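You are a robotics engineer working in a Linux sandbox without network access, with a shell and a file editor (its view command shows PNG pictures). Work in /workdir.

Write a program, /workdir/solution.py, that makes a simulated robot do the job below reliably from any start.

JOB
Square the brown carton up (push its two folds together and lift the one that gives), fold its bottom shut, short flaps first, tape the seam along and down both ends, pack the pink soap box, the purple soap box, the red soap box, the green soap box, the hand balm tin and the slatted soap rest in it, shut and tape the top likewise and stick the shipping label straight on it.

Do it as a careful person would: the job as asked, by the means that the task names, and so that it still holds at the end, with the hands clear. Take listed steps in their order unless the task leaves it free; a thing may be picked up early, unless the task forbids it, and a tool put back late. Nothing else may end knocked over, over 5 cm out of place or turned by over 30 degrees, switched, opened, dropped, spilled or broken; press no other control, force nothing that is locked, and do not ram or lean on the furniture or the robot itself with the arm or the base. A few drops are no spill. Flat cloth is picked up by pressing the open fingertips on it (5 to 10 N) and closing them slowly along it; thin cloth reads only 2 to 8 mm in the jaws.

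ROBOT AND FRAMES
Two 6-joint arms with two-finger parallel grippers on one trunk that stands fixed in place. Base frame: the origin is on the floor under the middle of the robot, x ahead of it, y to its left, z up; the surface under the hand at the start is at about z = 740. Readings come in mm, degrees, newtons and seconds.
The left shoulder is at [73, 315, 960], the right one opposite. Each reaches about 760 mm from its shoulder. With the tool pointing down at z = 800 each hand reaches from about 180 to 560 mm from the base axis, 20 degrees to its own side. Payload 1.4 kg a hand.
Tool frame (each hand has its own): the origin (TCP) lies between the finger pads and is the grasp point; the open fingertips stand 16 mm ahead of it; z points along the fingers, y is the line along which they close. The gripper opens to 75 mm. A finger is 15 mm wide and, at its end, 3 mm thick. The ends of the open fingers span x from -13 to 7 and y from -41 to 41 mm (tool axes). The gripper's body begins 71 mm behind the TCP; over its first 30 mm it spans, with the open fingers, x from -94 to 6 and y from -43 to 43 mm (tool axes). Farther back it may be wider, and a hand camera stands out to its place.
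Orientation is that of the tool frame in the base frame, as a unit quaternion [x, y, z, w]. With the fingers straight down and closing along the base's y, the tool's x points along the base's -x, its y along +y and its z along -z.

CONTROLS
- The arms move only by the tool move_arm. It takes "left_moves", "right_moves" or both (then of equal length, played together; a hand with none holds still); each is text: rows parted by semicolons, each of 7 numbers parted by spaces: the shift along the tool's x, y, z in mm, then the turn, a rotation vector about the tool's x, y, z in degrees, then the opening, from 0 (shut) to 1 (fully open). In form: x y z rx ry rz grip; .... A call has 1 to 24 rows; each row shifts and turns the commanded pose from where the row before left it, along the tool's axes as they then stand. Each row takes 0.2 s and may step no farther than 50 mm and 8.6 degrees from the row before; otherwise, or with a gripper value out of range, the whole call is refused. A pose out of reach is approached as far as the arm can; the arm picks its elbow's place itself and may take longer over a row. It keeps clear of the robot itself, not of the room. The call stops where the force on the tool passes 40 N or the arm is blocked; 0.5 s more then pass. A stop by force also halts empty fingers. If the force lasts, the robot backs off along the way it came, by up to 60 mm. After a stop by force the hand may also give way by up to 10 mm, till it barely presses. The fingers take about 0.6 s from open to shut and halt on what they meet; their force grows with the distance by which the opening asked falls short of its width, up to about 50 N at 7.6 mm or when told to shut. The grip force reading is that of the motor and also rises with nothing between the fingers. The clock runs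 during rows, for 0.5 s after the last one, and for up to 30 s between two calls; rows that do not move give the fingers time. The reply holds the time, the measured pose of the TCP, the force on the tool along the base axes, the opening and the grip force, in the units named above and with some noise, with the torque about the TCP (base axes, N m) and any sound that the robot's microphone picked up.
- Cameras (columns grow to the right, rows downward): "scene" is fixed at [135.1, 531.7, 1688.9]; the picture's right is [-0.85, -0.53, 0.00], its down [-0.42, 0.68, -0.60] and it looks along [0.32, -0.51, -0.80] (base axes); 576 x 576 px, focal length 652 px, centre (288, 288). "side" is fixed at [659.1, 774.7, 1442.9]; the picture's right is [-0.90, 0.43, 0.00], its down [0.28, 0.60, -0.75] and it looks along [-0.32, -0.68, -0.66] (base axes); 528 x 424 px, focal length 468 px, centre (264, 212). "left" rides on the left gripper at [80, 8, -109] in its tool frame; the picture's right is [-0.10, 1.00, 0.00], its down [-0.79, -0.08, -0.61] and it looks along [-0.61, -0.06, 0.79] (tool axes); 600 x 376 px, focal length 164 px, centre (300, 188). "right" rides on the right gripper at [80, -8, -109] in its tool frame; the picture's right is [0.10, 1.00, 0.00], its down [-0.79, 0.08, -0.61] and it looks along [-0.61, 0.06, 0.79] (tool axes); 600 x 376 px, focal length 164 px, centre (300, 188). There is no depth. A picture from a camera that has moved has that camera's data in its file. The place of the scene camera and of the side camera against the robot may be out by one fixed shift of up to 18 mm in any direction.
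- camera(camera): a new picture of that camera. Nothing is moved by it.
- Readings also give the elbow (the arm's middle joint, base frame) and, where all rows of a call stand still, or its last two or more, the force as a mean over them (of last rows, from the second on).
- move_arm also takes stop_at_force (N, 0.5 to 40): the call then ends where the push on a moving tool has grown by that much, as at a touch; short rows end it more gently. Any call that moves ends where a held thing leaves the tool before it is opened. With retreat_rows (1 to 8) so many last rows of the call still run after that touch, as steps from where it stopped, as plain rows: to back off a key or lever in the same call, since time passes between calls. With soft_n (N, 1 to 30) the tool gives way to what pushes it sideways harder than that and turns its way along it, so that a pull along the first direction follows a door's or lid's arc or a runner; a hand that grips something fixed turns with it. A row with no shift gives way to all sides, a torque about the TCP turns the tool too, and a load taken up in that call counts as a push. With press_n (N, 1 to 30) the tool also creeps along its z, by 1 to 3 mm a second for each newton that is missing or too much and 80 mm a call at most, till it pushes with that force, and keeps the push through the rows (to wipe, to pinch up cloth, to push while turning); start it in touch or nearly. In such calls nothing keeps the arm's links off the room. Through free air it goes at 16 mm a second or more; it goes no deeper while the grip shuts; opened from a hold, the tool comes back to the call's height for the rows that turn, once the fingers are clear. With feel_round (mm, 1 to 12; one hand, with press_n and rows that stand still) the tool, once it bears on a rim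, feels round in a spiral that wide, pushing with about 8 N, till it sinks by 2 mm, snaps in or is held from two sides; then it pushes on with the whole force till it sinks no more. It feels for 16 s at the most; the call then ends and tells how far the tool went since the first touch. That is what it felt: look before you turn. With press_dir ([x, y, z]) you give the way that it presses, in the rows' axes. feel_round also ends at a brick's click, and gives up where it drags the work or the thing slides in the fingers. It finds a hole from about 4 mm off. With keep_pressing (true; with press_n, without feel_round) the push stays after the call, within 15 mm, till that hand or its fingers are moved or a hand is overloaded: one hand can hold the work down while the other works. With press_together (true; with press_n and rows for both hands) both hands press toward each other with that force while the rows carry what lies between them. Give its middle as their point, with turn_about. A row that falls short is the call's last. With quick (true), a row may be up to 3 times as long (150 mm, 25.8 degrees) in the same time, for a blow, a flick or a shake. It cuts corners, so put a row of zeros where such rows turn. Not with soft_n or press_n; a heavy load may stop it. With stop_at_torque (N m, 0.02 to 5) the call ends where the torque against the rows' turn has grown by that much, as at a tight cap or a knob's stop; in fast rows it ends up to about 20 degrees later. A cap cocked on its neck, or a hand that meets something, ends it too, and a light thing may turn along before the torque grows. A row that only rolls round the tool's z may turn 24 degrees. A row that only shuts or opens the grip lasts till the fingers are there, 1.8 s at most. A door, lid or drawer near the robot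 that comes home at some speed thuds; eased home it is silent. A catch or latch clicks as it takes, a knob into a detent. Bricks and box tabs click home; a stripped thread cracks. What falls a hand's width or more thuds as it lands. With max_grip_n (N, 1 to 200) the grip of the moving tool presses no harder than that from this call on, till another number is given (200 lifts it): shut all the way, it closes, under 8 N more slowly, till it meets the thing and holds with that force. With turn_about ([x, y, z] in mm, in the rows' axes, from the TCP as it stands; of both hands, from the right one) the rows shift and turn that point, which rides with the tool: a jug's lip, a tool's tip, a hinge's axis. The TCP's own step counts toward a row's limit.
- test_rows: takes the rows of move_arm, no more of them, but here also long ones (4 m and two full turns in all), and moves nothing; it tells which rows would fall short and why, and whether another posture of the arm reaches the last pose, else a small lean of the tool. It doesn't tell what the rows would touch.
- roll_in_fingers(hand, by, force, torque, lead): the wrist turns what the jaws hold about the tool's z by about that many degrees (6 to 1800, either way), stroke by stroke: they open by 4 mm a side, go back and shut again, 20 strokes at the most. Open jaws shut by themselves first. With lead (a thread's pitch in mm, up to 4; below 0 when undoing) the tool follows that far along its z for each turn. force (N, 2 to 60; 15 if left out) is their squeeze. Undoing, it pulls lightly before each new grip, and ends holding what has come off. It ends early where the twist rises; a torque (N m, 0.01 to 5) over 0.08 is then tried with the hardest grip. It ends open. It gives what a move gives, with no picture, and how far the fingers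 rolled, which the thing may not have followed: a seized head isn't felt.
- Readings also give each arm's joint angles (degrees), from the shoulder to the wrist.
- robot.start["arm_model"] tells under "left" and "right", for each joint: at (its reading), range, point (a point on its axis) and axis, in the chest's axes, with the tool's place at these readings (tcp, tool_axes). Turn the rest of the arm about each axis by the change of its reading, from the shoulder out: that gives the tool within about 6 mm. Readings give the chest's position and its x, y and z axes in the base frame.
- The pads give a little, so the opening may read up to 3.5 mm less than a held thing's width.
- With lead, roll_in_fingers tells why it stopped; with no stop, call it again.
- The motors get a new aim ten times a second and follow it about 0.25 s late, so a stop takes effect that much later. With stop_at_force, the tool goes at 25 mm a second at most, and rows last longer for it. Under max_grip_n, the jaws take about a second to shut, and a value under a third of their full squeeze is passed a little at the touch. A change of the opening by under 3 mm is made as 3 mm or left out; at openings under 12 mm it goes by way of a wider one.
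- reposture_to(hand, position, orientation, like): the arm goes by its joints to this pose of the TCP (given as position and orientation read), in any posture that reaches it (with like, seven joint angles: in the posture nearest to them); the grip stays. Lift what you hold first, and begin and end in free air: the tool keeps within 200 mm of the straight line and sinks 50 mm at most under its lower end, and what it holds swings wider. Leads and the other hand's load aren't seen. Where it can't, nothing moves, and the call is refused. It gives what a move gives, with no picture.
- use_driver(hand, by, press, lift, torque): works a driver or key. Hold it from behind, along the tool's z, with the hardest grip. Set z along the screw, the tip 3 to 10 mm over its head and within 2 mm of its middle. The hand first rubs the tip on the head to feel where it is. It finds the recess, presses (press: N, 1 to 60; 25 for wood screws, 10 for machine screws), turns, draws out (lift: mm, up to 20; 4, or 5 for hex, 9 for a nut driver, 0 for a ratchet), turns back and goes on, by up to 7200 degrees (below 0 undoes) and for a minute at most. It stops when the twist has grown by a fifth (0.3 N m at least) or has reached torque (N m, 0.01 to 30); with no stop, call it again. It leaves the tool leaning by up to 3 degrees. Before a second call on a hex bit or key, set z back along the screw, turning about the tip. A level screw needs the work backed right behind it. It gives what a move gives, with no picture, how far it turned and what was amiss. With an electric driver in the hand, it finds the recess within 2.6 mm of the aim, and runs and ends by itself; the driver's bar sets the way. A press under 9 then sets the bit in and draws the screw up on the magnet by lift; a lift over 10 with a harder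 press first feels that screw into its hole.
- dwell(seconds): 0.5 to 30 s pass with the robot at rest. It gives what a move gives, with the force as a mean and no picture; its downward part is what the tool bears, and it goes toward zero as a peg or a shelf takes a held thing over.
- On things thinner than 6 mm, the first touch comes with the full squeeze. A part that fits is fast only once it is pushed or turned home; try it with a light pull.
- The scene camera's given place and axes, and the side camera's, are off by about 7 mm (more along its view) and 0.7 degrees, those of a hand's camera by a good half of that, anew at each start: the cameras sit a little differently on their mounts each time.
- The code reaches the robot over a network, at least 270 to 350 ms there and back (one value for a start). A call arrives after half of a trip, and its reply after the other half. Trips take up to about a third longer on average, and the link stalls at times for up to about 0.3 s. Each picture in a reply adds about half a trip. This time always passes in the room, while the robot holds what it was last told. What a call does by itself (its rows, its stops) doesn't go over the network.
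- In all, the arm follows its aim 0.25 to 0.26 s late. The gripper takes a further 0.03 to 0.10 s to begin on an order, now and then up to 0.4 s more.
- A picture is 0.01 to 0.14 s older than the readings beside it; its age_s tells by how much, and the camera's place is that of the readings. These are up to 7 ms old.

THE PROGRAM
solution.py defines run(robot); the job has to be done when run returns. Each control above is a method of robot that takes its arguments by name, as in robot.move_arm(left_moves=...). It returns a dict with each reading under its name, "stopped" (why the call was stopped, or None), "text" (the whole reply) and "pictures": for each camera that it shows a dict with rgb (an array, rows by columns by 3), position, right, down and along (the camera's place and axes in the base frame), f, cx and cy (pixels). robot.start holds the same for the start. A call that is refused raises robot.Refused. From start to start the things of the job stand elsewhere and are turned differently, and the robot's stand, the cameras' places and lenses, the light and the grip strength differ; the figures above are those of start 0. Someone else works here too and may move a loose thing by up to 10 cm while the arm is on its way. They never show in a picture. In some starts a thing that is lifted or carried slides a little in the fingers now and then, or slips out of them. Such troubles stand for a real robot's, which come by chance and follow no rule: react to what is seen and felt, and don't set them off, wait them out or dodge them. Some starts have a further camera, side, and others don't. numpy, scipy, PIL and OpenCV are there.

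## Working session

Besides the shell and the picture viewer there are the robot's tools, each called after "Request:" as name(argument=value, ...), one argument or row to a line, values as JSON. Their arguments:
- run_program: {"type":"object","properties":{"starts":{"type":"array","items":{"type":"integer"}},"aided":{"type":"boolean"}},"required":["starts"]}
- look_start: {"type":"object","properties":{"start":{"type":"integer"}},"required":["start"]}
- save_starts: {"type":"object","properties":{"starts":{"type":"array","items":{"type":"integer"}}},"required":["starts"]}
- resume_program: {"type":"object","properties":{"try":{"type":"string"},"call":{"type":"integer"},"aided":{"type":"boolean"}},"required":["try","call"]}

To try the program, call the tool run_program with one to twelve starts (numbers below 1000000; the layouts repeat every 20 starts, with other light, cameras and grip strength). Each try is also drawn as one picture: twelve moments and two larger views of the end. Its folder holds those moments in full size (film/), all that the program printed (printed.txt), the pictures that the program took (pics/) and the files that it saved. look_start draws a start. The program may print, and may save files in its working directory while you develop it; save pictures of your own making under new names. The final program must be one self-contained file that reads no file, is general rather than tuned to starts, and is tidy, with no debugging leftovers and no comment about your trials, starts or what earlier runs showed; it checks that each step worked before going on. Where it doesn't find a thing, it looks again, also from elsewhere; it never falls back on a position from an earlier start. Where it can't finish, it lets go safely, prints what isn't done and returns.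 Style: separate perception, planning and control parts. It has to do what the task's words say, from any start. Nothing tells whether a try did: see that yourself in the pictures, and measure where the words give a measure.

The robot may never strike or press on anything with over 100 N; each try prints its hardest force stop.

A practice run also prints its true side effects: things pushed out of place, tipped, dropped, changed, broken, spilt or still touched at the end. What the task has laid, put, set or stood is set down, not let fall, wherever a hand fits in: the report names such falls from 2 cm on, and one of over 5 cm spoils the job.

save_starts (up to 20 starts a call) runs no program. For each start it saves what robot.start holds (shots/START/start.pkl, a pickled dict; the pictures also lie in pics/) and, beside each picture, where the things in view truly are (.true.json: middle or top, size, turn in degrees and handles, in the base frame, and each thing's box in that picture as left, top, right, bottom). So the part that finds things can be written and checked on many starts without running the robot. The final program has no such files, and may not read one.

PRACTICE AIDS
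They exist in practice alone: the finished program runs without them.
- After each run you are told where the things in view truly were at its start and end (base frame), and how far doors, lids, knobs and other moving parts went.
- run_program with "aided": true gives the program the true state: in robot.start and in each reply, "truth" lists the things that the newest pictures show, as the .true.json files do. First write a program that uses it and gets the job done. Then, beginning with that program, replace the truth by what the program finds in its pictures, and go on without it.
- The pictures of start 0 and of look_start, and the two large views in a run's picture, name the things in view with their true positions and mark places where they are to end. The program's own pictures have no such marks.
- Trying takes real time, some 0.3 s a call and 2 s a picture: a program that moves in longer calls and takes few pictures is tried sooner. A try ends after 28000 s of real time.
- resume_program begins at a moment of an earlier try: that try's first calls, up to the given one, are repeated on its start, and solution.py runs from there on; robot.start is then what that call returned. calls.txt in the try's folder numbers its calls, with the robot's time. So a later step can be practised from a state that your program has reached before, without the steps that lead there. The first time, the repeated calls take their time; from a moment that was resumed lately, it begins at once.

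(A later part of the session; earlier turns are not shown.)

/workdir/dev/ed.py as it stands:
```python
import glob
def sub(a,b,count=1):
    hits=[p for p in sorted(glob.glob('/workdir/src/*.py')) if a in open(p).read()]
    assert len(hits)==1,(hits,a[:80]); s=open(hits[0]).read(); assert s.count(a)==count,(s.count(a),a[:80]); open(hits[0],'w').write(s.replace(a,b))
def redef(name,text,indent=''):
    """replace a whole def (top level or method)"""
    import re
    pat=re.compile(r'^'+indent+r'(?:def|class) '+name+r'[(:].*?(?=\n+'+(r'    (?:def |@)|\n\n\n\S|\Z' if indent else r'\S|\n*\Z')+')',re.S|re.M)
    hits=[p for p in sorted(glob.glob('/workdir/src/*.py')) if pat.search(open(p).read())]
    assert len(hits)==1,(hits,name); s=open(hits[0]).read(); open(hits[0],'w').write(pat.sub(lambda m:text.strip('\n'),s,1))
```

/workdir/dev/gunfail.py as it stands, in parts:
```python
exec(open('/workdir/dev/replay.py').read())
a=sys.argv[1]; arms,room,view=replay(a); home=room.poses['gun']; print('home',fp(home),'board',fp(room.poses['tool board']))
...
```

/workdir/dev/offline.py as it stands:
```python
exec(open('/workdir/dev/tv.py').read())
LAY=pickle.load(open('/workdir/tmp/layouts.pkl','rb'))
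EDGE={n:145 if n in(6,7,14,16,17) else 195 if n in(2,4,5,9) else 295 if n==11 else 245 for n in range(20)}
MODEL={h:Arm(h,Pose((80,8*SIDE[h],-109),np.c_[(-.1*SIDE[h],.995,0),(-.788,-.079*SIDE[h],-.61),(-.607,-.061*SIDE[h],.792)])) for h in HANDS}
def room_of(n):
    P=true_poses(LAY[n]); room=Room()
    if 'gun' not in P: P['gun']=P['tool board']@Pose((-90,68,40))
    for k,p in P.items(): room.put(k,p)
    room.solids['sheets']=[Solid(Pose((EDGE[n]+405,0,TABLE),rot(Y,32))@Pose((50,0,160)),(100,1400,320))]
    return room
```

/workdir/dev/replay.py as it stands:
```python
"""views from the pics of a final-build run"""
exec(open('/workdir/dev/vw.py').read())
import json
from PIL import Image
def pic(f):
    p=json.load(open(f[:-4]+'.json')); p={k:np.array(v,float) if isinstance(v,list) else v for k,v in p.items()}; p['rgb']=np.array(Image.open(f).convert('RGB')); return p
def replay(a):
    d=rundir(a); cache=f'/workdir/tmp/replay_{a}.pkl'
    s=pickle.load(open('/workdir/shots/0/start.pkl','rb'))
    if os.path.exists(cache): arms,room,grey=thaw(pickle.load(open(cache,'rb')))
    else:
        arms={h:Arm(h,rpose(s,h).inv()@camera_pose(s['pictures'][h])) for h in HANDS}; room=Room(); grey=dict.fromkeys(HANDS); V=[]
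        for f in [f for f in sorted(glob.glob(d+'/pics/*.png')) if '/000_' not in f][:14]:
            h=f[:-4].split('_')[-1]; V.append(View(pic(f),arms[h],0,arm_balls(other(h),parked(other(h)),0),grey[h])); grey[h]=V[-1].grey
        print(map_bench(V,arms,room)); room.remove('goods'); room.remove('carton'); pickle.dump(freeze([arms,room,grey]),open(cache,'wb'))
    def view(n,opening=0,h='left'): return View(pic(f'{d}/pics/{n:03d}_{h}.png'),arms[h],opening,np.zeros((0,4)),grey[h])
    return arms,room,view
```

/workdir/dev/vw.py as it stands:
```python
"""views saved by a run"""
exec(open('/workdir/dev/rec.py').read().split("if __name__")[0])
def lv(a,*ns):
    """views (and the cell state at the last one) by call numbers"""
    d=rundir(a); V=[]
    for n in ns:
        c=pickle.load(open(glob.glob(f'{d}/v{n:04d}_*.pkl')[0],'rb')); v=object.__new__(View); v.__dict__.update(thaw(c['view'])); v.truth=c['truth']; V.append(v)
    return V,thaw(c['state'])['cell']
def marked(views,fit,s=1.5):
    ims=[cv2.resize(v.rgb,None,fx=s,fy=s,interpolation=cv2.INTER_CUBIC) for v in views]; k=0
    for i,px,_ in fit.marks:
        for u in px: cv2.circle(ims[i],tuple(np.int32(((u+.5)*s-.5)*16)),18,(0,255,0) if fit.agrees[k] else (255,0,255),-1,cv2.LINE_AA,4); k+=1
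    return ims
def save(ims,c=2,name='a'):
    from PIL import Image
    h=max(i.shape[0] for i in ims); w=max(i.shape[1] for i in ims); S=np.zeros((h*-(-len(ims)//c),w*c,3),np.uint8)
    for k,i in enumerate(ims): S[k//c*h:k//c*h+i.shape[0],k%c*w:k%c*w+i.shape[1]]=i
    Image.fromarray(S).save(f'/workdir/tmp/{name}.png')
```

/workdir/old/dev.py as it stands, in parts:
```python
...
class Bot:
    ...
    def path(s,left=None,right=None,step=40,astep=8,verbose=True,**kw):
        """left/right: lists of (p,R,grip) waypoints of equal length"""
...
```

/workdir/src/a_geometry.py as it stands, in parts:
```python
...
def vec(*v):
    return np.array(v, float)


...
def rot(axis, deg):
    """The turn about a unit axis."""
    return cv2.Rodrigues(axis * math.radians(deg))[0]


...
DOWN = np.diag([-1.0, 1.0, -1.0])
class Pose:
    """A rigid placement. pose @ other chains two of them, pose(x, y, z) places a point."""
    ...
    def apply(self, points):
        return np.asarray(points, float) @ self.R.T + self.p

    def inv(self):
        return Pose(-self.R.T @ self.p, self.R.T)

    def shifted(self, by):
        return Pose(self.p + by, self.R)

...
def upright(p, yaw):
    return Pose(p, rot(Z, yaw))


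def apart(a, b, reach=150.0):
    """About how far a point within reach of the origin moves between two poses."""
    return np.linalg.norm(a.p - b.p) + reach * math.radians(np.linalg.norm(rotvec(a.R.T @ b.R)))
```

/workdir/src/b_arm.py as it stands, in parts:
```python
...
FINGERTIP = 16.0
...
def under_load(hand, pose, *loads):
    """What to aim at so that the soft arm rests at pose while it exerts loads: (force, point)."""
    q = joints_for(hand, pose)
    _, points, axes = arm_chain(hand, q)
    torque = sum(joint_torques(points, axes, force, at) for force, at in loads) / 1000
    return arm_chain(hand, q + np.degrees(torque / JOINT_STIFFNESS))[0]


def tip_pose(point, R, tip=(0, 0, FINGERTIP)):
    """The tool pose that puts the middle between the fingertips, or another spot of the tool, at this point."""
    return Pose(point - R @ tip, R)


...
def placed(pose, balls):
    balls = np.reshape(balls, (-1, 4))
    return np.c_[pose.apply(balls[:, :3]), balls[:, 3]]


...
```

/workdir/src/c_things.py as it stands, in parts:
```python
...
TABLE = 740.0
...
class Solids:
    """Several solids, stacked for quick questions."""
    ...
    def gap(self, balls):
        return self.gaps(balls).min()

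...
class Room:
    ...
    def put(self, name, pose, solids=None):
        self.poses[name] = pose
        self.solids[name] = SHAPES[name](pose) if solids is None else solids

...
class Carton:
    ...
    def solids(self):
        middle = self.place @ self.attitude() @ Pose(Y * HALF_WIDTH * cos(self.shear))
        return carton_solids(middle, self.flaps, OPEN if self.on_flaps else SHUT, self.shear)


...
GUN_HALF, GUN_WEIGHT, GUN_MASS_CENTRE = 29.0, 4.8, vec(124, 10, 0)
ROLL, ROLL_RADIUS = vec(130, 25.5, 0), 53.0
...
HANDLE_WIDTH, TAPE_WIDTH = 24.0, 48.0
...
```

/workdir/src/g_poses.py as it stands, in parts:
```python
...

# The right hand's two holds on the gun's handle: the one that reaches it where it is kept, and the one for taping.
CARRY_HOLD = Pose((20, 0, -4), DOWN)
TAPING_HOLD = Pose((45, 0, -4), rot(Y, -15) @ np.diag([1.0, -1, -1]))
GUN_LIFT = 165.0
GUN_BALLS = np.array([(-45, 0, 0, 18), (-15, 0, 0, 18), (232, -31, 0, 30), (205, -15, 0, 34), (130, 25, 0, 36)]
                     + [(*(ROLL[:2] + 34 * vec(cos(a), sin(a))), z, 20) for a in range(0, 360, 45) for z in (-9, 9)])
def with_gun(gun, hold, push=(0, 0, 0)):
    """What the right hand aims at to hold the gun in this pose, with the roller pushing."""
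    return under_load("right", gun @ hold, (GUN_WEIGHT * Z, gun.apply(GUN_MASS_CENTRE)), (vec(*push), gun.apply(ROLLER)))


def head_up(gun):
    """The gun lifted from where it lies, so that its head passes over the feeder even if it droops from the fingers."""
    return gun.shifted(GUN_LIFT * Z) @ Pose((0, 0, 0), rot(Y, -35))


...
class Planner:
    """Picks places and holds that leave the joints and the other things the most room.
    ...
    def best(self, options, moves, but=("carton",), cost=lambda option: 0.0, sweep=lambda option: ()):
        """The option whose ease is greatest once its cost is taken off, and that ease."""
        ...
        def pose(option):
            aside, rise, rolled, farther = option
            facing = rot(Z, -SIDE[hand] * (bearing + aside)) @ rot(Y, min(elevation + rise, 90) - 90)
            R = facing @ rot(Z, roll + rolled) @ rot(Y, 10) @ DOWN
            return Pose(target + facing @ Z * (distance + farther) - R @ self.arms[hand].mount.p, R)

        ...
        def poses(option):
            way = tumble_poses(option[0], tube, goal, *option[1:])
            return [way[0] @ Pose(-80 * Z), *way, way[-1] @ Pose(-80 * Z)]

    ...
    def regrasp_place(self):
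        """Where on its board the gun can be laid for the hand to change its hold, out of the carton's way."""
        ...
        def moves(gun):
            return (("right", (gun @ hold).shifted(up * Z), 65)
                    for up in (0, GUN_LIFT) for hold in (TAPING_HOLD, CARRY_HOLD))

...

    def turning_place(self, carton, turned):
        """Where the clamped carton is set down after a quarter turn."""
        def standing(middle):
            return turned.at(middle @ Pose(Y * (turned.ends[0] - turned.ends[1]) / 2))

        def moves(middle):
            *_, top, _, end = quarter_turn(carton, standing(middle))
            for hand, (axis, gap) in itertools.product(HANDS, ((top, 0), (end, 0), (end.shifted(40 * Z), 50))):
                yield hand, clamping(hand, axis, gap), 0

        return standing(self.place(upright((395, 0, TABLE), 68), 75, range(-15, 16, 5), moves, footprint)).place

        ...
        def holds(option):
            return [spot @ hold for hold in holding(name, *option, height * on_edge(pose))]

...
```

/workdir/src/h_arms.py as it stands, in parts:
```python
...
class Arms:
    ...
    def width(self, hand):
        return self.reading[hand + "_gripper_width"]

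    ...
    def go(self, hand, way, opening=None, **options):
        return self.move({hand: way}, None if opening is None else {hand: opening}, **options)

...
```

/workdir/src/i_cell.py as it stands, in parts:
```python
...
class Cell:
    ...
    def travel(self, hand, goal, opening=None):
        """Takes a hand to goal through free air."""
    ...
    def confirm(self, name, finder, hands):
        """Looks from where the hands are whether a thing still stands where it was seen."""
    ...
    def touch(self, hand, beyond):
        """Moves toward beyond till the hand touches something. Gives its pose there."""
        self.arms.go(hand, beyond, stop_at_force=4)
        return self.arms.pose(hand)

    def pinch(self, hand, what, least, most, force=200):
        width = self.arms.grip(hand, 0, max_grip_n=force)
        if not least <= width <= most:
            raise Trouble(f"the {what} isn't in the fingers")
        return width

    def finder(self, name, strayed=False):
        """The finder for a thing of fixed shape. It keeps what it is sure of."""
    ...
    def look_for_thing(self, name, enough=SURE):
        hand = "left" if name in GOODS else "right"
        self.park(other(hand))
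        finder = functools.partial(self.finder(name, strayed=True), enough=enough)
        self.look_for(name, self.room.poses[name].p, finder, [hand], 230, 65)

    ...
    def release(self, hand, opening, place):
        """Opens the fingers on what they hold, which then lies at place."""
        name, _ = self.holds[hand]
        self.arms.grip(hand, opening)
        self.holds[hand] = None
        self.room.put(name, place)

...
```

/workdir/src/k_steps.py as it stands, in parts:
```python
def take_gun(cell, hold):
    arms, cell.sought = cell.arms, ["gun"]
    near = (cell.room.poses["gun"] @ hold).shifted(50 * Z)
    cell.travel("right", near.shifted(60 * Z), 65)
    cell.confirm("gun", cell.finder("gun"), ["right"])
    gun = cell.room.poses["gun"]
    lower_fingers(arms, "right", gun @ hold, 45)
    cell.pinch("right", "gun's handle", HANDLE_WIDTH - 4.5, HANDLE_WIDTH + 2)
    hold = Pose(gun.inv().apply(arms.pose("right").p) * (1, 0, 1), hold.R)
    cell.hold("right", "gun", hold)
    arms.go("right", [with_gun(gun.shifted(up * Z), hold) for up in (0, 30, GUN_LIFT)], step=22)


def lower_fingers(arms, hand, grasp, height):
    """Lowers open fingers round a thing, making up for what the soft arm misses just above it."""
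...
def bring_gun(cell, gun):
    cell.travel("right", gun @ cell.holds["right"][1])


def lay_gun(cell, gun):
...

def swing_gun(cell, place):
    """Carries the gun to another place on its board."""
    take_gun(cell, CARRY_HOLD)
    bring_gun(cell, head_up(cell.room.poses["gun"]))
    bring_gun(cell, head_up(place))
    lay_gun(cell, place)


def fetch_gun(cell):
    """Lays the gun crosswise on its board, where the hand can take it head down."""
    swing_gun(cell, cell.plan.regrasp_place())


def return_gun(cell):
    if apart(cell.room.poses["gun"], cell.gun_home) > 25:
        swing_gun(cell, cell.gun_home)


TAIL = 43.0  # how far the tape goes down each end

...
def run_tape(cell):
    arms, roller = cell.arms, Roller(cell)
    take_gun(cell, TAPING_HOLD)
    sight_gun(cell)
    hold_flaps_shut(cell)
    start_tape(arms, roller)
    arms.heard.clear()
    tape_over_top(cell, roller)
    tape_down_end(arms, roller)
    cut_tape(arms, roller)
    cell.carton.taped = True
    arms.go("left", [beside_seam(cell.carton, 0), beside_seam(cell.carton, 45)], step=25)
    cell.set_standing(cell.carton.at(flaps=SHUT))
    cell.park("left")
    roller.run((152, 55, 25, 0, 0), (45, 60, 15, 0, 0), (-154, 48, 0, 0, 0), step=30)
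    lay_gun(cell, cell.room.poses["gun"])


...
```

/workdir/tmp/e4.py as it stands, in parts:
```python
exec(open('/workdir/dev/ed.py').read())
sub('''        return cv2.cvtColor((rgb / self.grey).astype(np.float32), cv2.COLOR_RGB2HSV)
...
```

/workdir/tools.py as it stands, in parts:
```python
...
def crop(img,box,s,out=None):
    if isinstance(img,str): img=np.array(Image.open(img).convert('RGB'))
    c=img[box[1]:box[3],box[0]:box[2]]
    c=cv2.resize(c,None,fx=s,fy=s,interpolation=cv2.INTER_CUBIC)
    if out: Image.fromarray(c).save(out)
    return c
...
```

```bash
cd /workdir; cat rs mk; sed -n 60,127p src/y_dev.py | cut -c1-220; grep -n "def apart" -A5 src/a_geometry.py; grep -n "gun_home" src/*
```

```text
#!/bin/bash
# ./rs RUN_START STEP [extra python]: dev build that resumes at step STEP (number); prints the try and the call
cd /workdir; r=${1%_*}; s=${1#*_}; d=runs/$(printf %03d $((10#$r)))_start$s
f=$(ls $d/ck_$(printf %02d $(($2-1)))_*.pkl | tail -1)
./mk "FROM='/workdir/$f'
$3"; python3 -c "import pickle;print('${d#runs/}',pickle.load(open('$f','rb'))['n'])"
#!/bin/bash
# ./mk [python line]: dev build;  ./mk final: the program alone
cd /workdir
if [ "$1" = final ]; then cat src/[a-x]_*.py | grep -v '#DEV' > solution.py; else (cat src/[a-x]_*.py src/y_dev.py; echo "$1") > solution.py; fi
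python3 -m py_compile solution.py
        t=T.get('brown carton'); txt=f"front {t['centre']} {wrap(t['yaw']+90,180)}" if t else ''
    else:
        yaw=wrap(heading(C.R[:,1])-90,180) if abs(C.R[2,1])<.7 else heading(C.R[:,2])
        txt=f"({C.p[0]:.0f},{C.p[1]:.0f},{yaw:.1f}) z{C.p[2]-TABLE:.0f} up{C.R[2]*57}"
        if cell.carton is not None and abs(C.R[2,0])>.9:
            W=upright(C.p,cell.carton.place.yaw+wrap(yaw-cell.carton.place.yaw,180)).inv(); fl=['?']*4
            for k,t in T.items():
                if 'flap' in k and 'carton' in k:
                    p=W.apply(t['pivot'])
                    if p[2]>0: fl[int(p[0]>0) if abs(p[0])>abs(p[1]) else 2+int(p[1]>0)]=f"{t['now']:.0f}"
            txt+=' flaps '+' '.join(fl)
        else: txt+=' '+' '.join(f"{''.join(w[0] for w in k[13:].split()).upper()}={t['now']:.0f}" for k,t in T.items() if 'flap' in k and 'carton' in k and abs(t['now'])>2 and abs(t['now']-90)>2)
    log(f"      [{D.n}] TRUE {tag or ''} {txt} shear {lw}")
def true_pose(n,T=None):
    T=T or D.seen; t=T.get({'gun':'red tape gun','feeder':'shipping label'}.get(n,n))
    if not t: return None
    if n=='gun': return upright(t['handles'][0],t['yaw'])
    return upright(t['centre'],t['yaw']+(0 if 'rest' in n else 90))
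def true_error(n,P):
    T=true_pose(n)
    return '' if T is None else f"err {np.r_[P.p[:2]-T.p[:2],wrap(P.yaw-T.yaw,180)]} z{T.p[2]-TABLE:.0f}"
def log_gun(cell,tag,pic=''):
    a=cell.arms; G=a.pose('right')@cell.holds['right'][1].inv(); W=cell.carton.place.shifted(Z*cell.carton.top).inv(); txt=''
    if D.aided:
        r=a.robot.camera(camera='scene'); t=D.seen.get('red tape gun')
        if pic: cv2.imwrite(f's{D.n:04d}_{pic}.jpg',r['pictures']['scene']['rgb'][...,::-1])
        if t:
            h=vec(*t['handles'][0]); R=Rotation.align_vectors([unit(t['centre']-h),G.R[:,2]],[unit(vec(94.3,17.2,0)),Z],weights=[100,1])[0].as_matrix()
            txt=f"true {W.apply(Pose(h,R).apply(ROLLER))} handle in hand {G.inv().apply(h)}"
    log(f"   [{D.n}] {tag} roller {W.apply(G.apply(ROLLER))} {txt} F {W.R@a.force('right')} w{a.width('right')}")
def log_label(cell,tag,L):
    a=cell.arms; txt=''
    if D.aided:
        cell.view('right'); r=a.robot.camera(camera='scene'); t=D.all.get('shipping label'); cv2.imwrite(f's{D.n:04d}_{tag}.jpg',r['pictures']['scene']['rgb'][...,::-1])
        if t: txt=f"label {L.inv().apply(t['centre'])} yaw {wrap(t['yaw']+90-L.yaw,180):.1f} tilt {t['tilt']} z {t['foot_top_z']}"
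    log(f"   [{D.n}] {tag} tip {L.inv().apply(a.tip('right'))} w{a.width('right')} {txt}")
def log_things(cell):
    o=[]
    for n,k,f in (('gun','red tape gun',lambda t:(t['handles'][0],t['yaw'])),('feeder','shipping label',lambda t:(t['centre'],t['yaw']+90)),('carton','brown carton',lambda t:(t['centre'],t['yaw']+90))):
        if k in D.all: p,y=f(D.all[k]); P=cell.room.poses[n]; o.append(f"{n} {fp(P)} err {np.r_[P.p[:2]-p[:2],wrap(P.yaw-y,180)]}")
    log('  ',*o)
def log_tight(cell,hand,goal,opening,held):
    for tag,P in (('from',cell.arms.pose(hand)),('to',goal)):
        B=np.vstack([arm_balls(hand,P,max(cell.arms.width(hand),opening or 0)),placed(P,held)])
        g,n=min((Solids(s).gap(B),n) for n,s in cell.room.solids.items() if s)
        if g<10: log(f"   tight {tag} {hand} {n} {g:.0f} {traceback.extract_stack()[-3].name}")
def log_trouble(cell,e):
    if type(e) is SystemError: raise e
    log(f'!! [{D.n}]',repr(e)[:170],[f"{f.name}:{f.lineno}" for f in traceback.extract_tb(e.__traceback__)[1:-1]]); truth(cell,'trouble')
def run(robot):
    D.aided='truth' in robot.start; first=0; ck=None
    if robot.start['time_s']>1:
        ck=pickle.load(open(FROM,'rb'))
        Arms.__init__=lambda s,r:s.__dict__.update(robot=r,reading=r.start,heard=[],**{k:thaw(ck[k]) for k in('told','opening','model')})
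    cell=D.cell=Cell(Spy(robot))
    if ck:
        cell.__dict__.update(thaw(ck['cell'])); cell.carton_may_be=[]; cell.carton and (cell.carton.__dict__.setdefault('taped',False),cell.carton.__dict__.setdefault('contents',{}),[cell.carton.__dict__.setdefault(k,v) 
    t0=time.time()
    try:
        for i,step in enumerate(STEPS[:globals().get('UPTO',99)]):
            if i<first: continue
            D.step=step.__name__; log(f"== {i} {D.step} [{D.n}] t={cell.arms.reading['time_s']} real {time.time()-t0:.0f}")
            if not do(cell,step): log('!! GAVE UP'); clear_up(cell); return
            cell.arms.dwell(.5); r=cell.arms.reading
            pickle.dump(dict(state(cell),next=i+1,at=r['left_position']),open(f"ck_{i:02d}_{r['time_s']:.1f}.pkl",'wb'))
        log(f"== END [{D.n}] t={cell.arms.reading['time_s']} real {time.time()-t0:.0f}")
    except Exception as e:
        log(f'!! [{D.n}]',repr(e),[f"{f.name}:{f.lineno}" for f in traceback.extract_tb(e.__traceback__)[1:]]); truth(cell,'fail')
109:def apart(a, b, reach=150.0):
110-    """About how far a point within reach of the origin moves between two poses."""
111-    return np.linalg.norm(a.p - b.p) + reach * math.radians(np.linalg.norm(rotvec(a.R.T @ b.R)))
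112-
113-
src/i_cell.py:19:        self.carton = self.gun_home = None
src/j_steps.py:20:    cell.shear, cell.gun_home = FLAT_SHEAR, cell.room.poses["gun"]
src/k_steps.py:51:    if apart(cell.room.poses["gun"], cell.gun_home) > 25:
src/k_steps.py:52:        swing_gun(cell, cell.gun_home)
src/m_run.py:54:    if cell.gun_home:
```

```bash
cd /workdir; python3 - <<'E'
exec(open('/workdir/dev/ed.py').read())
sub('''# The right hand's two holds on the gun's handle: the one that reaches it where it is kept, and the one for taping.
CARRY_HOLD = Pose((20, 0, -4), DOWN)
TAPING_HOLD = Pose((45, 0, -4), rot(Y, -15) @ np.diag([1.0, -1, -1]))
GUN_LIFT = 165.0
''','''# The right hand's holds on the gun's handle. The first reaches it where it is kept, and the second is for taping.
GUN_HOLDS = [Pose((along, 0, -4), rot(Y, lean) @ rot(Z, turn) @ DOWN) for along, lean, turn in
             ((20, 0, 0), (45, -15, 180), (30, -15, 0), (40, -30, 0), (45, 0, 180), (45, 15, 180))]
CARRY_HOLD, TAPING_HOLD = GUN_HOLDS[:2]
GUN_LIFT, GUN_OPENING = 165.0, 65.0
''')
sub('''def head_up(gun):''','''def slanted(gun, slant):
    """The lying gun as it turns in fingers that close on it at this slant."""
    return gun @ Pose((0, 0, abs(slant) / 4), rot(X, slant))


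def head_up(gun):''')
sub('''            return (("right", (gun @ hold).shifted(up * Z), 65)
''','''            return (("right", (gun @ hold).shifted(up * Z), GUN_OPENING)
''')
sub('''    def turning_place(self, carton, turned):''','''    def gun_grasp(self, place):
        """The hold and the fingers' slant for carrying the gun to a place, and the ease of that."""
        def moves(option):
            for gun, up in itertools.product((slanted(self.room.poses["gun"], option[1]), place), (0, 45, 110)):
                yield "right", (gun @ option[0]).shifted(up * Z), GUN_OPENING

        return self.best(itertools.product(GUN_HOLDS, (0, -8, 8, -16, 16)), moves, but=("gun", "tool board"),
                         cost=lambda o: 0.3 * (o[0] is not CARRY_HOLD) + 0.25 * (o != (CARRY_HOLD, 0)) + abs(o[1]) / 50)

    def turning_place(self, carton, turned):''')
redef('take_gun','''def take_gun(cell, hold, slant=0):
    arms, cell.sought = cell.arms, ["gun"]
    cell.travel("right", (slanted(cell.room.poses["gun"], slant) @ hold).shifted(110 * Z), GUN_OPENING)
    cell.confirm("gun", cell.finder("gun"), ["right"])
    gun = slanted(cell.room.poses["gun"], slant)
    lower_fingers(arms, "right", gun @ hold, 45)
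    cell.pinch("right", "gun's handle", HANDLE_WIDTH - 4.5, HANDLE_WIDTH + 2)
    hold = Pose(gun.inv().apply(arms.pose("right").p) * (1, 0, 1), hold.R)
    cell.hold("right", "gun", hold)
    arms.go("right", [with_gun(gun.shifted(up * Z), hold) for up in (0, 30, GUN_LIFT)], step=22)
''')
redef('lay_gun','''def lay_gun(cell):
    arms, gun, (_, hold) = cell.arms, cell.gun_place, cell.holds["right"]
    bring_gun(cell, gun.shifted(GUN_LIFT * Z))
    arms.go("right", with_gun(gun.shifted(15 * Z), hold), step=25)
    arms.go("right", [with_gun(gun, hold), gun @ hold], step=7, stop_at_force=15)
    log("   laid", arms.reading["stopped"], gun.inv().apply(arms.pose("right").p) - hold.p)  #DEV
    cell.release("right", GUN_OPENING, gun)
    arms.go("right", (gun @ hold).shifted(110 * Z))
    cell.confirm("gun", cell.finder("gun"), ["right"])
''')
redef('swing_gun','''def swing_gun(cell, place):
    """Carries the gun to a place on its board."""
    cell.gun_place = place
    log("   gun grasp", [(GUN_HOLDS.index(o[0]), o[1], round(e, 2)) for o, e in [cell.plan.gun_grasp(place)]], fp(cell.room.poses["gun"]), fp(place))  #DEV
    take_gun(cell, *cell.plan.gun_grasp(place)[0])
    bring_gun(cell, head_up(cell.room.poses["gun"]))
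    bring_gun(cell, head_up(place))
    lay_gun(cell)
''')
redef('fetch_gun','''def fetch_gun(cell):
    """Lays the gun crosswise on its board, where the hand can take it either way round."""
    swing_gun(cell, cell.plan.regrasp_place())
''')
redef('return_gun','''def return_gun(cell):
    if apart(cell.room.poses["gun"], cell.gun_home) > 25:
        if cell.plan.gun_grasp(cell.gun_home)[1] < 0.25:
            fetch_gun(cell)
        swing_gun(cell, cell.gun_home)
''')
sub('''    take_gun(cell, TAPING_HOLD)
''','''    if apart(cell.room.poses["gun"], cell.gun_place) > 25:
        fetch_gun(cell)
    take_gun(cell, TAPING_HOLD)
''')
sub('''step=30)
    lay_gun(cell, cell.room.poses["gun"])''','''step=30)
    lay_gun(cell)''')
sub('''        lay_gun(cell, cell.room.poses["gun"])''','''        lay_gun(cell)''')
sub('''        self.carton = self.gun_home = None
''','''        self.carton = None
        self.gun_home = self.gun_place = None  # where the gun is kept, and where it is laid down meanwhile
''')
E
grep -n "class Pose" -A12 src/a_geometry.py | head -30; grep -n "lay_gun\|take_gun" src/*
cat > dev/gunsweep.py <<'E'
exec(open('/workdir/dev/replay.py').read())
arms,room,view=replay(sys.argv[1]); home=room.poses['gun']; pl=Planner(arms,room); rp=pl.regrasp_place(); RB=Solids(room.solids['robot']+room.solids['feeder'])
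print('home',fp(home),'rp',fp(rp))
for yaw in range(-180,180,20):
    o=[]
    for x in (195,210,225,240,260,290,330):
        G=upright((x,-330,TABLE+40),yaw)
        if RB.gap(placed(G,GUN_BALLS))<-3: o.append(' '*27); continue
        room.put('gun',G); (h,s),e=pl.gun_grasp(rp); (h2,s2),e2=pl.gun_grasp(home)
        o.append(f"{GUN_HOLDS.index(h)},{s:3d},{e:5.2f} {GUN_HOLDS.index(h2)},{s2:3d},{max(e2,-9):5.2f} | ")
    print(f'{yaw:5d}',''.join(o))
E
python3 dev/gunsweep.py 100_516
```

```text
71:class Pose:
72-    """A rigid placement. pose @ other chains two of them, pose(x, y, z) places a point."""
73-
74-    def __init__(self, p=(0, 0, 0), R=None):
75-        self.p = np.array(p, float)
76-        self.R = np.eye(3) if R is None else np.array(R, float)
77-
78-    def __matmul__(self, other):
79-        return Pose(self.p + self.R @ other.p, self.R @ other.R)
80-
81-    def __call__(self, *point):
82-        return self.apply(vec(*point))
83-
src/k_steps.py:1:def take_gun(cell, hold, slant=0):
src/k_steps.py:26:def lay_gun(cell):
src/k_steps.py:41:    take_gun(cell, *cell.plan.gun_grasp(place)[0])
src/k_steps.py:44:    lay_gun(cell)
src/k_steps.py:172:    take_gun(cell, TAPING_HOLD)
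src/k_steps.py:185:    lay_gun(cell)
src/m_run.py:35:        lay_gun(cell)
home (263,-360,-6.1) rp (265,-314,-105.0)
 -180                                                                                                                                                                                              
 -160                                                                                                                                                                                              
 -140                                                                                                                                                                                              
 -120                                                                                                             1,  0, 1.00 0,-16, 0.50 | 0,  0, 0.97 0,  0, 0.57 | 0,  8, 0.94 0,  0, 0.37 | 
 -100                            0,-16,-0.48 0,-16,-0.48 | 0,-16, 0.27 0,-16, 0.27 | 0,-16, 0.97 0, -8, 0.55 | 0,  0, 0.97 0,  0, 0.57 | 0,  8, 0.97 0,  0, 0.46 |                            
  -80 0,-16,-0.50 0,-16,-0.50 | 0,-16, 0.25 0,-16, 0.25 | 0,-16, 0.97 0,  0, 0.35 | 0,  0, 0.97 0,  0, 0.57 | 0,  0, 0.88 0,  0, 0.57 |                                                       
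  -60                            0,  0, 0.28 0,  0, 0.28 |                                                                                                                                        
  -40                                                                                                                                                                                              
  -20                                                                                                                                        0,  0, 0.95 0,  0, 0.57 | 0,  0, 0.97 0,  0, 0.57 | 
    0                                                                                  0,  0, 0.25 0,  0, 0.25 | 0,  0, 0.94 0,  0, 0.57 | 0,  0, 0.97 0,  0, 0.57 | 0,  0, 0.97 0,  0, 0.57 | 
   20                                                       0,  0, 0.10 0,  0, 0.10 | 0,  0, 0.35 0,  0, 0.35 | 0,  0, 0.97 0,  0, 0.57 | 0,  0, 0.97 0,  0, 0.57 | 0,  0, 0.97 0,  0, 0.57 | 
   40                                                       0, 16, 0.88 0,  0, 0.24 | 0,  0, 0.72 0,  0, 0.57 | 0,  0, 0.97 0,  0, 0.57 | 0,  0, 0.97 0,  0, 0.57 | 0,  0, 0.97 0,  0, 0.57 | 
   60                            0,  0, 0.28 0,  0, 0.28 | 0,  0, 0.78 0,  0, 0.57 | 0,  0, 0.97 0,  0, 0.57 | 0,  0, 0.97 0,  0, 0.57 | 0,  0, 0.97 0,  0, 0.57 | 0,  0, 0.97 0,  0, 0.57 | 
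   80                                                       0, 16, 0.97 0,  0, 0.35 | 0,  0, 0.97 0,  0, 0.57 | 0,  0, 0.97 0,  0, 0.57 | 0,  0, 0.97 0,  0, 0.57 | 0,  0, 0.97 0,  0, 0.57 | 
  100                                                                                                                                        0,  0, 0.97 0,  0, 0.57 | 0,  0, 0.97 0,  0, 0.57 | 
  120                                                                                                                                                                   0,  0, 0.52 0,  0, 0.52 | 
  140                                                                                                                                                                                              
  160                                                                                                                                                                                              
```

```bash
cd /workdir; python3 - <<'E'
exec(open('/workdir/dev/ed.py').read())
redef('gun_grasp','''    def gun_grasp(self, place):
        """The hold and the fingers' slant for carrying the gun to a place, the usual ones if they do; and their ease."""
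        def moves(option):
            for gun, up in itertools.product((slanted(self.room.poses["gun"], option[1]), place), (0, 45, 110)):
                yield "right", (gun @ option[0]).shifted(up * Z), GUN_OPENING

        for options in ([(CARRY_HOLD, 0)], itertools.product(GUN_HOLDS, range(-24, 25, 8))):
            option, ease = self.best(options, moves, but=("gun", "tool board"),
                                     cost=lambda o: GUN_HOLDS.index(o[0]) / 30 + abs(o[1]) / 50)
            if ease > 0.45:
                break
        return option, ease
''','    ')
redef('take_gun','''def take_gun(cell, hold, slant=0):
    arms, poses, cell.sought = cell.arms, cell.room.poses, ["gun"]
    cell.travel("right", (slanted(poses["gun"], slant) @ hold).shifted(110 * Z), GUN_OPENING)
    cell.confirm("gun", cell.finder("gun"), ["right"])
    gun = slanted(poses["gun"], slant)
    lower_fingers(arms, "right", gun @ hold, 45)
    cell.pinch("right", "gun's handle", HANDLE_WIDTH - 4.5, HANDLE_WIDTH + 2 + abs(slant) / 3)
    log("   gun width", arms.width("right"))  #DEV
    hold = Pose(poses["gun"].inv().apply(arms.pose("right").p) * (1, 0, 1), hold.R)
    cell.hold("right", "gun", hold)
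    arms.go("right", [with_gun(gun.shifted(up * Z), hold) for up in (0, 30, GUN_LIFT)], step=22)
    cell.gripped["right"] = arms.width("right")
    log("   gun width", arms.width("right"))  #DEV
''')
sub('cell.plan.gun_grasp(cell.gun_home)[1] < 0.25','cell.plan.gun_grasp(cell.gun_home)[1] < 0.3')
E
python3 dev/gunsweep.py 100_516 | grep "[0-9],"; sed -i 's/cell.arms.go(.left.,parked(.left.)); cell.arms.go(.right.,parked(.right.)); out=\[\]/&/' dev/dryrun.py; for n in 0 1 2 3 4 5 6 7 8 9; do python3 dev/dryrun.py $n -v 2>&1 | grep "gun grasp" | cut -c13-36 | tr '\n' ' '; echo $n; done > tmp/g1.txt & for n in 10 11 12 13 14 15 16 17 18 19; do python3 dev/dryrun.py $n -v 2>&1 | grep "gun grasp" | sed 's/np.float64//' | cut -c13-36| tr '\n' ' '; echo $n; done > tmp/g2.txt; wait; cat tmp/g1.txt tmp/g2.txt; ls -d runs/09[3-9]*/ck_06* | tr '\n' ' '
```

```text
home (263,-360,-6.1) rp (265,-314,-105.0)
 -120                                                                                                             1,  0, 1.00 0,-16, 0.50 | 0,  0, 0.97 0,  0, 0.57 | 1,  0, 1.00 0,  8, 0.57 | 
 -100                            0,-24,-0.06 0,-24,-0.06 | 0,-24, 0.69 0,-24, 0.57 | 1, -8, 0.93 0, -8, 0.55 | 0,  0, 0.97 0,  0, 0.57 | 0,  0, 0.46 0,  0, 0.46 |                            
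  -80 3,-24,-0.23 0,-16,-0.50 | 3,-24, 0.52 0,-16, 0.25 | 0,-16, 0.97 0, -8, 0.57 | 0,  0, 0.97 0,  0, 0.57 | 0,  0, 0.88 0,  0, 0.57 |                                                       
  -60                            0,-16, 0.84 0, -8, 0.55 |                                                                                                                                        
  -20                                                                                                                                        0,  0, 0.95 0,  0, 0.57 | 0,  0, 0.97 0,  0, 0.57 | 
    0                                                                                  0,  0, 0.25 0,  0, 0.25 | 0,  0, 0.94 0,  0, 0.57 | 0,  0, 0.97 0,  0, 0.57 | 0,  0, 0.97 0,  0, 0.57 | 
   20                                                       0,  0, 0.10 0,  0, 0.10 | 0,  8, 0.55 0,  8, 0.55 | 0,  0, 0.97 0,  0, 0.57 | 0,  0, 0.97 0,  0, 0.57 | 0,  0, 0.97 0,  0, 0.57 | 
   40                                                       0, 16, 0.88 0,  8, 0.56 | 0,  0, 0.72 0,  0, 0.57 | 0,  0, 0.97 0,  0, 0.57 | 0,  0, 0.97 0,  0, 0.57 | 0,  0, 0.97 0,  0, 0.57 | 
   60                            0, 16, 0.84 0,  8, 0.55 | 0,  0, 0.78 0,  0, 0.57 | 0,  0, 0.97 0,  0, 0.57 | 0,  0, 0.97 0,  0, 0.57 | 0,  0, 0.97 0,  0, 0.57 | 0,  0, 0.97 0,  0, 0.57 | 
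   80                                                       0, 16, 0.97 0,  8, 0.57 | 0,  0, 0.97 0,  0, 0.57 | 0,  0, 0.97 0,  0, 0.57 | 0,  0, 0.97 0,  0, 0.57 | 0,  0, 0.97 0,  0, 0.57 | 
  100                                                                                                                                        0,  0, 0.97 0,  0, 0.57 | 0,  0, 0.97 0,  0, 0.57 | 
  120                                                                                                                                                                   0,  0, 0.52 0,  0, 0.52 | 
 [(0, 0, np.float64(0.97  [(0, 0, np.float64(0.97 0
 [(0, 0, np.float64(0.97  [(0, 0, np.float64(0.97 1
 [(0, 0, np.float64(0.97  [(0, 0, np.float64(0.97 2
 [(0, 0, np.float64(0.97  [(0, 0, np.float64(0.97 3
 [(0, 0, np.float64(0.97  [(0, 0, np.float64(0.97 4
 [(0, 0, np.float64(0.97  [(0, 0, np.float64(0.97 5
 [(0, 0, np.float64(0.97  [(0, 0, np.float64(0.97 6
 [(0, 0, np.float64(0.97  [(0, 0, np.float64(0.97 7
 [(0, 0, np.float64(0.97  [(0, 0, np.float64(0.97 8
 [(0, 0, np.float64(0.97  [(0, 0, np.float64(0.97 9
 [(0, 0, (0.97))] (420,-  [(0, 0, (0.97))] (373,- 10
 [(0, 0, (0.97))] (450,-  [(0, 0, (0.97))] (424,- 11
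 [(0, 0, (0.97))] (352,-  [(0, 0, (0.97))] (301,- 12
 [(0, 0, (0.97))] (364,-  [(0, 0, (0.97))] (347,- 13
 [(0, 0, (0.97))] (276,-  [(0, 0, (0.97))] (269,- 14
 [(0, 0, (0.97))] (392,-  [(0, 0, (0.97))] (319,- 15
 [(0, 0, (0.97))] (266,-  [(0, 0, (0.97))] (281,- 16
 [(0, 0, (0.97))] (299,-  [(0, 0, (0.97))] (267,- 17
 [(0, 0, (0.97))] (362,-  [(0, 0, (0.97))] (339,- 18
 [(0, 0, (0.97))] (383,-  [(0, 0, (0.97))] (326,- 19
runs/093_start200/ck_06_324.7.pkl runs/093_start202/ck_06_321.9.pkl runs/093_start204/ck_06_323.1.pkl runs/093_start206/ck_06_341.9.pkl runs/093_start207/ck_06_343.6.pkl runs/093_start210/ck_06_320.1.pkl runs/093_start211/ck_06_331.7.pkl runs/093_start212/ck_06_321.7.pkl runs/093_start215/ck_06_325.2.pkl runs/093_start216/ck_06_353.0.pkl runs/093_start217/ck_06_351.6.pkl runs/093_start219/ck_06_338.2.pkl runs/095_start301/ck_06_319.0.pkl runs/095_start303/ck_06_319.8.pkl runs/095_start305/ck_06_320.4.pkl runs/095_start308/ck_06_335.0.pkl runs/095_start309/ck_06_330.8.pkl runs/095_start310/ck_06_324.5.pkl runs/095_start311/ck_06_325.9.pkl runs/095_start313/ck_06_326.8.pkl runs/095_start314/ck_06_344.7.pkl runs/095_start316/ck_06_348.7.pkl runs/095_start318/ck_06_318.5.pkl runs/095_start319/ck_06_350.7.pkl runs/097_start400/ck_06_327.6.pkl runs/097_start407/ck_06_353.2.pkl runs/097_start411/ck_06_329.1.pkl 
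```

```bash
cd /workdir; cat > dev/shove.txt <<'E'
def shove(cell,to_x,turn=0):
    G=cell.room.poses['gun']; a=cell.arms; top=G(ROLL[0]-20,ROLL[1]-10,GUN_HALF); sh=vec(to_x-G.p[0],0,0); R=rot(Z,-25)@DOWN
    P=lambda p,f=0:under_load('right',tip_pose(p,R),(vec(0,0,-f),p))
    cell.travel('right',P(top+90*Z),30); a.go('right',P(top+20*Z),step=20); h=cell.touch('right',P(top-10*Z))(0,0,FINGERTIP)[2]; top[2]=h
    a.go('right',[P(top,16),P(top+sh-6*X,16),P(top+sh-6*X,0)],step=6); a.go('right',P(top+sh+100*Z),step=20)
    cell.room.put('gun',G.shifted(sh)); cell.look_for_thing('gun'); log('   SHOVED',fp(G),'to',fp(cell.room.poses['gun']))
def shoving(x):
    def s(cell): shove(cell,x)
    s.__name__='shove'; return s
E
./rs 93_216 7 "$(cat dev/shove.txt)
STEPS[7:]=[fetch_gun,shoving(232),return_gun,fetch_gun,shoving(218),tape_seam,shoving(225),return_gun]"
```

```text
093_start216 166
```

Request:
resume_program(
  try="093_start216",
  call=166,
  aided=true,
)

```text
start 216: the program ran to its end; ended at 716 s after 186 calls; force stops 0; side effects: none; picture: runs/101_start216/film.png
truly, at the start (base frame, mm): brown carton middle [315.0, 25.0, 742.0], turned -93.0 degrees; pink soap box middle [281.0, 357.0, 766.0], turned -102.0 degrees; brown carton inside top [271.0, 27.0, 823.0], turned -93.0 degrees; purple soap box middle [258.0, 270.0, 766.0], turned -104.0 degrees; red soap box middle [390.0, 328.0, 766.0], turned -106.0 degrees; green soap box middle [367.0, 241.0, 766.0], turned -108.0 degrees; hand balm tin middle [487.0, 304.0, 763.0], turned -105.0 degrees; slatted soap rest middle [478.0, 211.0, 760.0], turned -15.0 degrees; shipping label middle [374.0, -492.0, 826.0], turned -97.0 degrees; brown carton left bottom flap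 middle [229.0, 59.0, 748.0], turned to 0.0 degrees (shut 90.0, open 0.0); brown carton left wall middle [317.0, 55.0, 748.0], turned to 2.0 degrees (shut 90.0, open 0.0); brown carton front bottom flap middle [224.0, 29.0, 742.0], turned to 0.0 degrees (shut 90.0, open 0.0); order board middle [378.0, 284.0, 745.0], turned -105.0 degrees; brown carton back bottom flap middle [216.0, -131.0, 751.0], turned to 0.0 degrees (shut 90.0, open 0.0); brown carton back wall middle [307.0, -135.0, 751.0], turned to 178.0 degrees (shut 90.0, open 0.0); brown carton left top flap middle [404.0, 50.0, 748.0], turned to 0.0 degrees (shut 90.0, open 0.0)
truly, at the end (base frame, mm): brown carton middle [369.0, -159.0, 871.0], turned -24.0 degrees; pink soap box middle [281.0, 357.0, 766.0], turned -102.0 degrees; brown carton inside top [403.0, -85.0, 916.0], turned -24.0 degrees; purple soap box middle [258.0, 270.0, 766.0], turned -104.0 degrees; red soap box middle [390.0, 328.0, 766.0], turned -106.0 degrees; green soap box middle [367.0, 241.0, 766.0], turned -108.0 degrees; hand balm tin middle [487.0, 304.0, 763.0], turned -105.0 degrees; slatted soap rest middle [478.0, 211.0, 760.0], turned -15.0 degrees; shipping label middle [374.0, -492.0, 826.0], turned -97.0 degrees; red tape gun middle [353.0, -349.0, 780.0], turned -4.0 degrees; packing tool board middle [348.0, -426.0, 745.0], turned -97.0 degrees; label feeder middle [400.0, -495.0, 788.0], turned -97.0 degrees; brown carton front top flap middle [369.0, -158.0, 780.0], turned to 1.3 degrees (shut 90.0, open 0.0); brown carton front bottom flap middle [386.0, -122.0, 922.0], turned to 90.3 degrees (shut 90.0, open 0.0); order board middle [378.0, 284.0, 745.0], turned -105.0 degrees; brown carton left bottom flap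 middle [340.0, -58.0, 917.0], turned to 91.1 degrees (shut 90.0, open 0.0)
truly, parts that move: brown carton left bottom flap turns from 90 (shut) to 0 (open) degrees: 0 at the start, 0 to 154.2 on the way, 91.1 at the end; brown carton left wall turns from 90 (shut) to 0 (open) degrees: 2 at the start, 2 to 135 on the way, 87.8 at the end; brown carton front bottom flap turns from 90 (shut) to 0 (open) degrees: 0 at the start, -3.9 to 90.4 on the way, 90.3 at the end; brown carton back bottom flap turns from 90 (shut) to 0 (open) degrees: 0 at the start, -9.7 to 90.4 on the way, 90.4 at the end; brown carton back wall turns from 90 (shut) to 0 (open) degrees: 178 at the start, 45 to 178 on the way, 92.2 at the end; brown carton left top flap turns from 90 (shut) to 0 (open) degrees: 0 at the start, 0 to 4.1 on the way, 1.1 at the end; brown carton front top flap turns from 90 (shut) to 0 (open) degrees: 0 at the start, -0.8 to 1.3 on the way, 1.3 at the end; brown carton back top flap turns from 90 (shut) to 0 (open) degrees: 0 at the start, -0.3 to 2.5 on the way, 2 at the end
return gun: the right hand can't reach that far
```

```bash
cd /workdir; grep -v "standing\|TRUE\|roller" runs/101_start216/log.txt | sed 's/np.float64//' | cut -c1-200
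```

```text
== 7 fetch_gun [166] t=353.0 real 0
   gun grasp [(0, 0, (0.59))] (264,-359,-6.0) (265,-313,-105.0)
   gun (263,-357,-6.9) z40 up1 sure 0.73 err [ 2.4 -1.   0.1] z40
   gun width 21.8
   gun width 21.8
   laid stopped in row 4 (right hand): the force on the tool changed by as much as was asked; the commanded pose now lies on the row's line, as far along as the tool got [-1.6 -1.3 -0.3]
   gun (264,-310,-105.2) z40 up1 sure 0.76 err [ 0.3 -3.2  0.8] z40
== 8 shove [182] t=386.1 real 45
   gun (247,-311,-105.1) z40 up1 sure 0.66 err [ 2.  -0.9  0.9] z40
   SHOVED (264,-310,-105.2) to (247,-311,-105.1)
== 9 return_gun [191] t=406.5 real 66
   gun grasp [(0, -8, (0.5))] (247,-311,-105.1) (264,-359,-6.0)
   TEXT[192] ["right hand out of reach, approached as far as the arm can: row 9 (row 9: the arm would meet the robot's body; short by 1.0 mm and 5.0 degrees)"]
!! [192] Trouble("the right hand can't reach that far") ['return_gun:2259', 'swing_gun:2244', 'take_gun:2203', 'travel:1746', 'go:1653']
   gun (247,-311,-104.8) z40 up1 sure 0.60 err [ 1.8 -0.5  1.2] z40
   gun grasp [(0, -8, (0.51))] (247,-311,-104.8) (264,-359,-6.0)
   gun (244,-312,-104.6) z40 up1 sure 0.77 err [-1.3 -2.5  1.4] z40
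   gun width 22.0
   gun width 21.8
   laid None [-3.4 -1.1 -1.8]
   gun (259,-359,-6.6) z40 up1 sure 0.74 err [ 1.9 -1.7  0.4] z40
== 10 fetch_gun [218] t=460.9 real 133
   gun grasp [(0, 0, (0.6))] (259,-359,-6.6) (265,-313,-105.0)
   gun (260,-358,-6.7) z40 up1 sure 0.71 err [ 2.8 -1.3  0.3] z40
   gun width 21.8
   gun width 21.8
   laid None [-0.1 -2.2 -0.6]
   gun (264,-313,-105.9) z40 up1 sure 0.78 err [ 1.1 -3.6  1.1] z40
== 11 shove [234] t=492.1 real 174
   gun (236,-316,-105.4) z40 up1 sure 0.61 err [ 1.6 -1.4  1.6] z40
   SHOVED (264,-313,-105.9) to (236,-316,-105.4)
== 12 tape_seam [243] t=513.0 real 198
   gun grasp [(1, -16, (0.87))] (236,-316,-105.4) (265,-313,-105.0)
   gun (234,-317,-104.8) z40 up1 sure 0.73 err [ 0.2 -1.9  2.2] z40
   gun width 22.6
   gun width 21.8
   astray right 37
   astray right 37
   laid None [-1.4  0.1 -1.1]
   gun (263,-314,-104.5) z40 up1 sure 0.69 err [-0.3 -2.2  1.5] z40
   gun (262,-313,-104.0) z40 up1 sure 0.72 err [-0.5 -1.3  2. ] z40
   gun width 21.8
   gun width 21.8
   holds at [ 0.8 65.2 -9.1]
   TEXT[306] ['heard: snap']
   laid None [ 0.  -1.4 -0.8]
   gun (262,-312,-105.4) z40 up1 sure 0.67 err [ 0.1 -1.7  1.6] z40
   tape [34. 34. 33. 33. 34. 35. 35. 37. 37. 39. 39. 40. 41.]
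== 13 shove [325] t=655.6 real 435
   gun (241,-316,-106.6) z40 up1 sure 0.63 err [ 2.4 -0.8  1.4] z40
   SHOVED (262,-312,-105.4) to (241,-316,-106.6)
== 14 return_gun [334] t=676.7 real 455
   gun grasp [(0, -16, (0.55))] (241,-316,-106.6) (264,-359,-6.0)
   gun (239,-317,-106.7) z40 up1 sure 0.76 err [-0.2 -2.4  1.3] z40
   gun width 21.8
   gun width 21.8
   astray right 20
   laid None [-4.   1.7  0.1]
   gun (260,-361,-3.1) z40 up1 sure 0.69 err [ 2.2 -1.7  0.9] z40
== END [352] t=715.5 real 506
```

```bash
cd /workdir; ./mk final; python3 dev/lint.py; md5sum solution.py; cp solution.py tmp/final_v3.py; cat > dev/last.py <<'E'
"""python3 dev/last.py RUN: for each start, the last two hand pictures that look at the finished carton"""
import sys,glob,os,json,numpy as np
from PIL import Image, ImageDraw
D=sorted(glob.glob(f'/workdir/runs/{int(sys.argv[1]):03d}_start*')); W,H=260,200
im=Image.new('RGB',(W*6,H*((len(D)+1)//2)))
for i,d in enumerate(D):
    P=sorted(glob.glob(d+'/pics/*.png')); l=[f for f in P if f.endswith('left.png')][-1]; r=f"{d}/pics/{int(os.path.basename(l)[:3])+1:03d}_right.png"
    t=Image.open(sorted(glob.glob(d+'/film/*.png'))[-1]).convert('RGB'); s=t.width/576
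    tiles=[t.crop((int(80*s),int(150*s),int(340*s),int(350*s)))]+[Image.open(f).convert('RGB').crop((180,0,420,185)) for f in (l,r)]
    for j,t in enumerate(tiles):
        t=t.resize((W,H),Image.LANCZOS); ImageDraw.Draw(t).text((3,3),d[-3:],fill='red'); im.paste(t,((i%2*3+j)*W,i//2*H))
im.save('/workdir/tmp/m.png')
E
python3 dev/last.py 100
```

```text
undefined set()
spacing 19
spacing 518
39790c4be5c7d888a5aa079457cd83ab  solution.py
```

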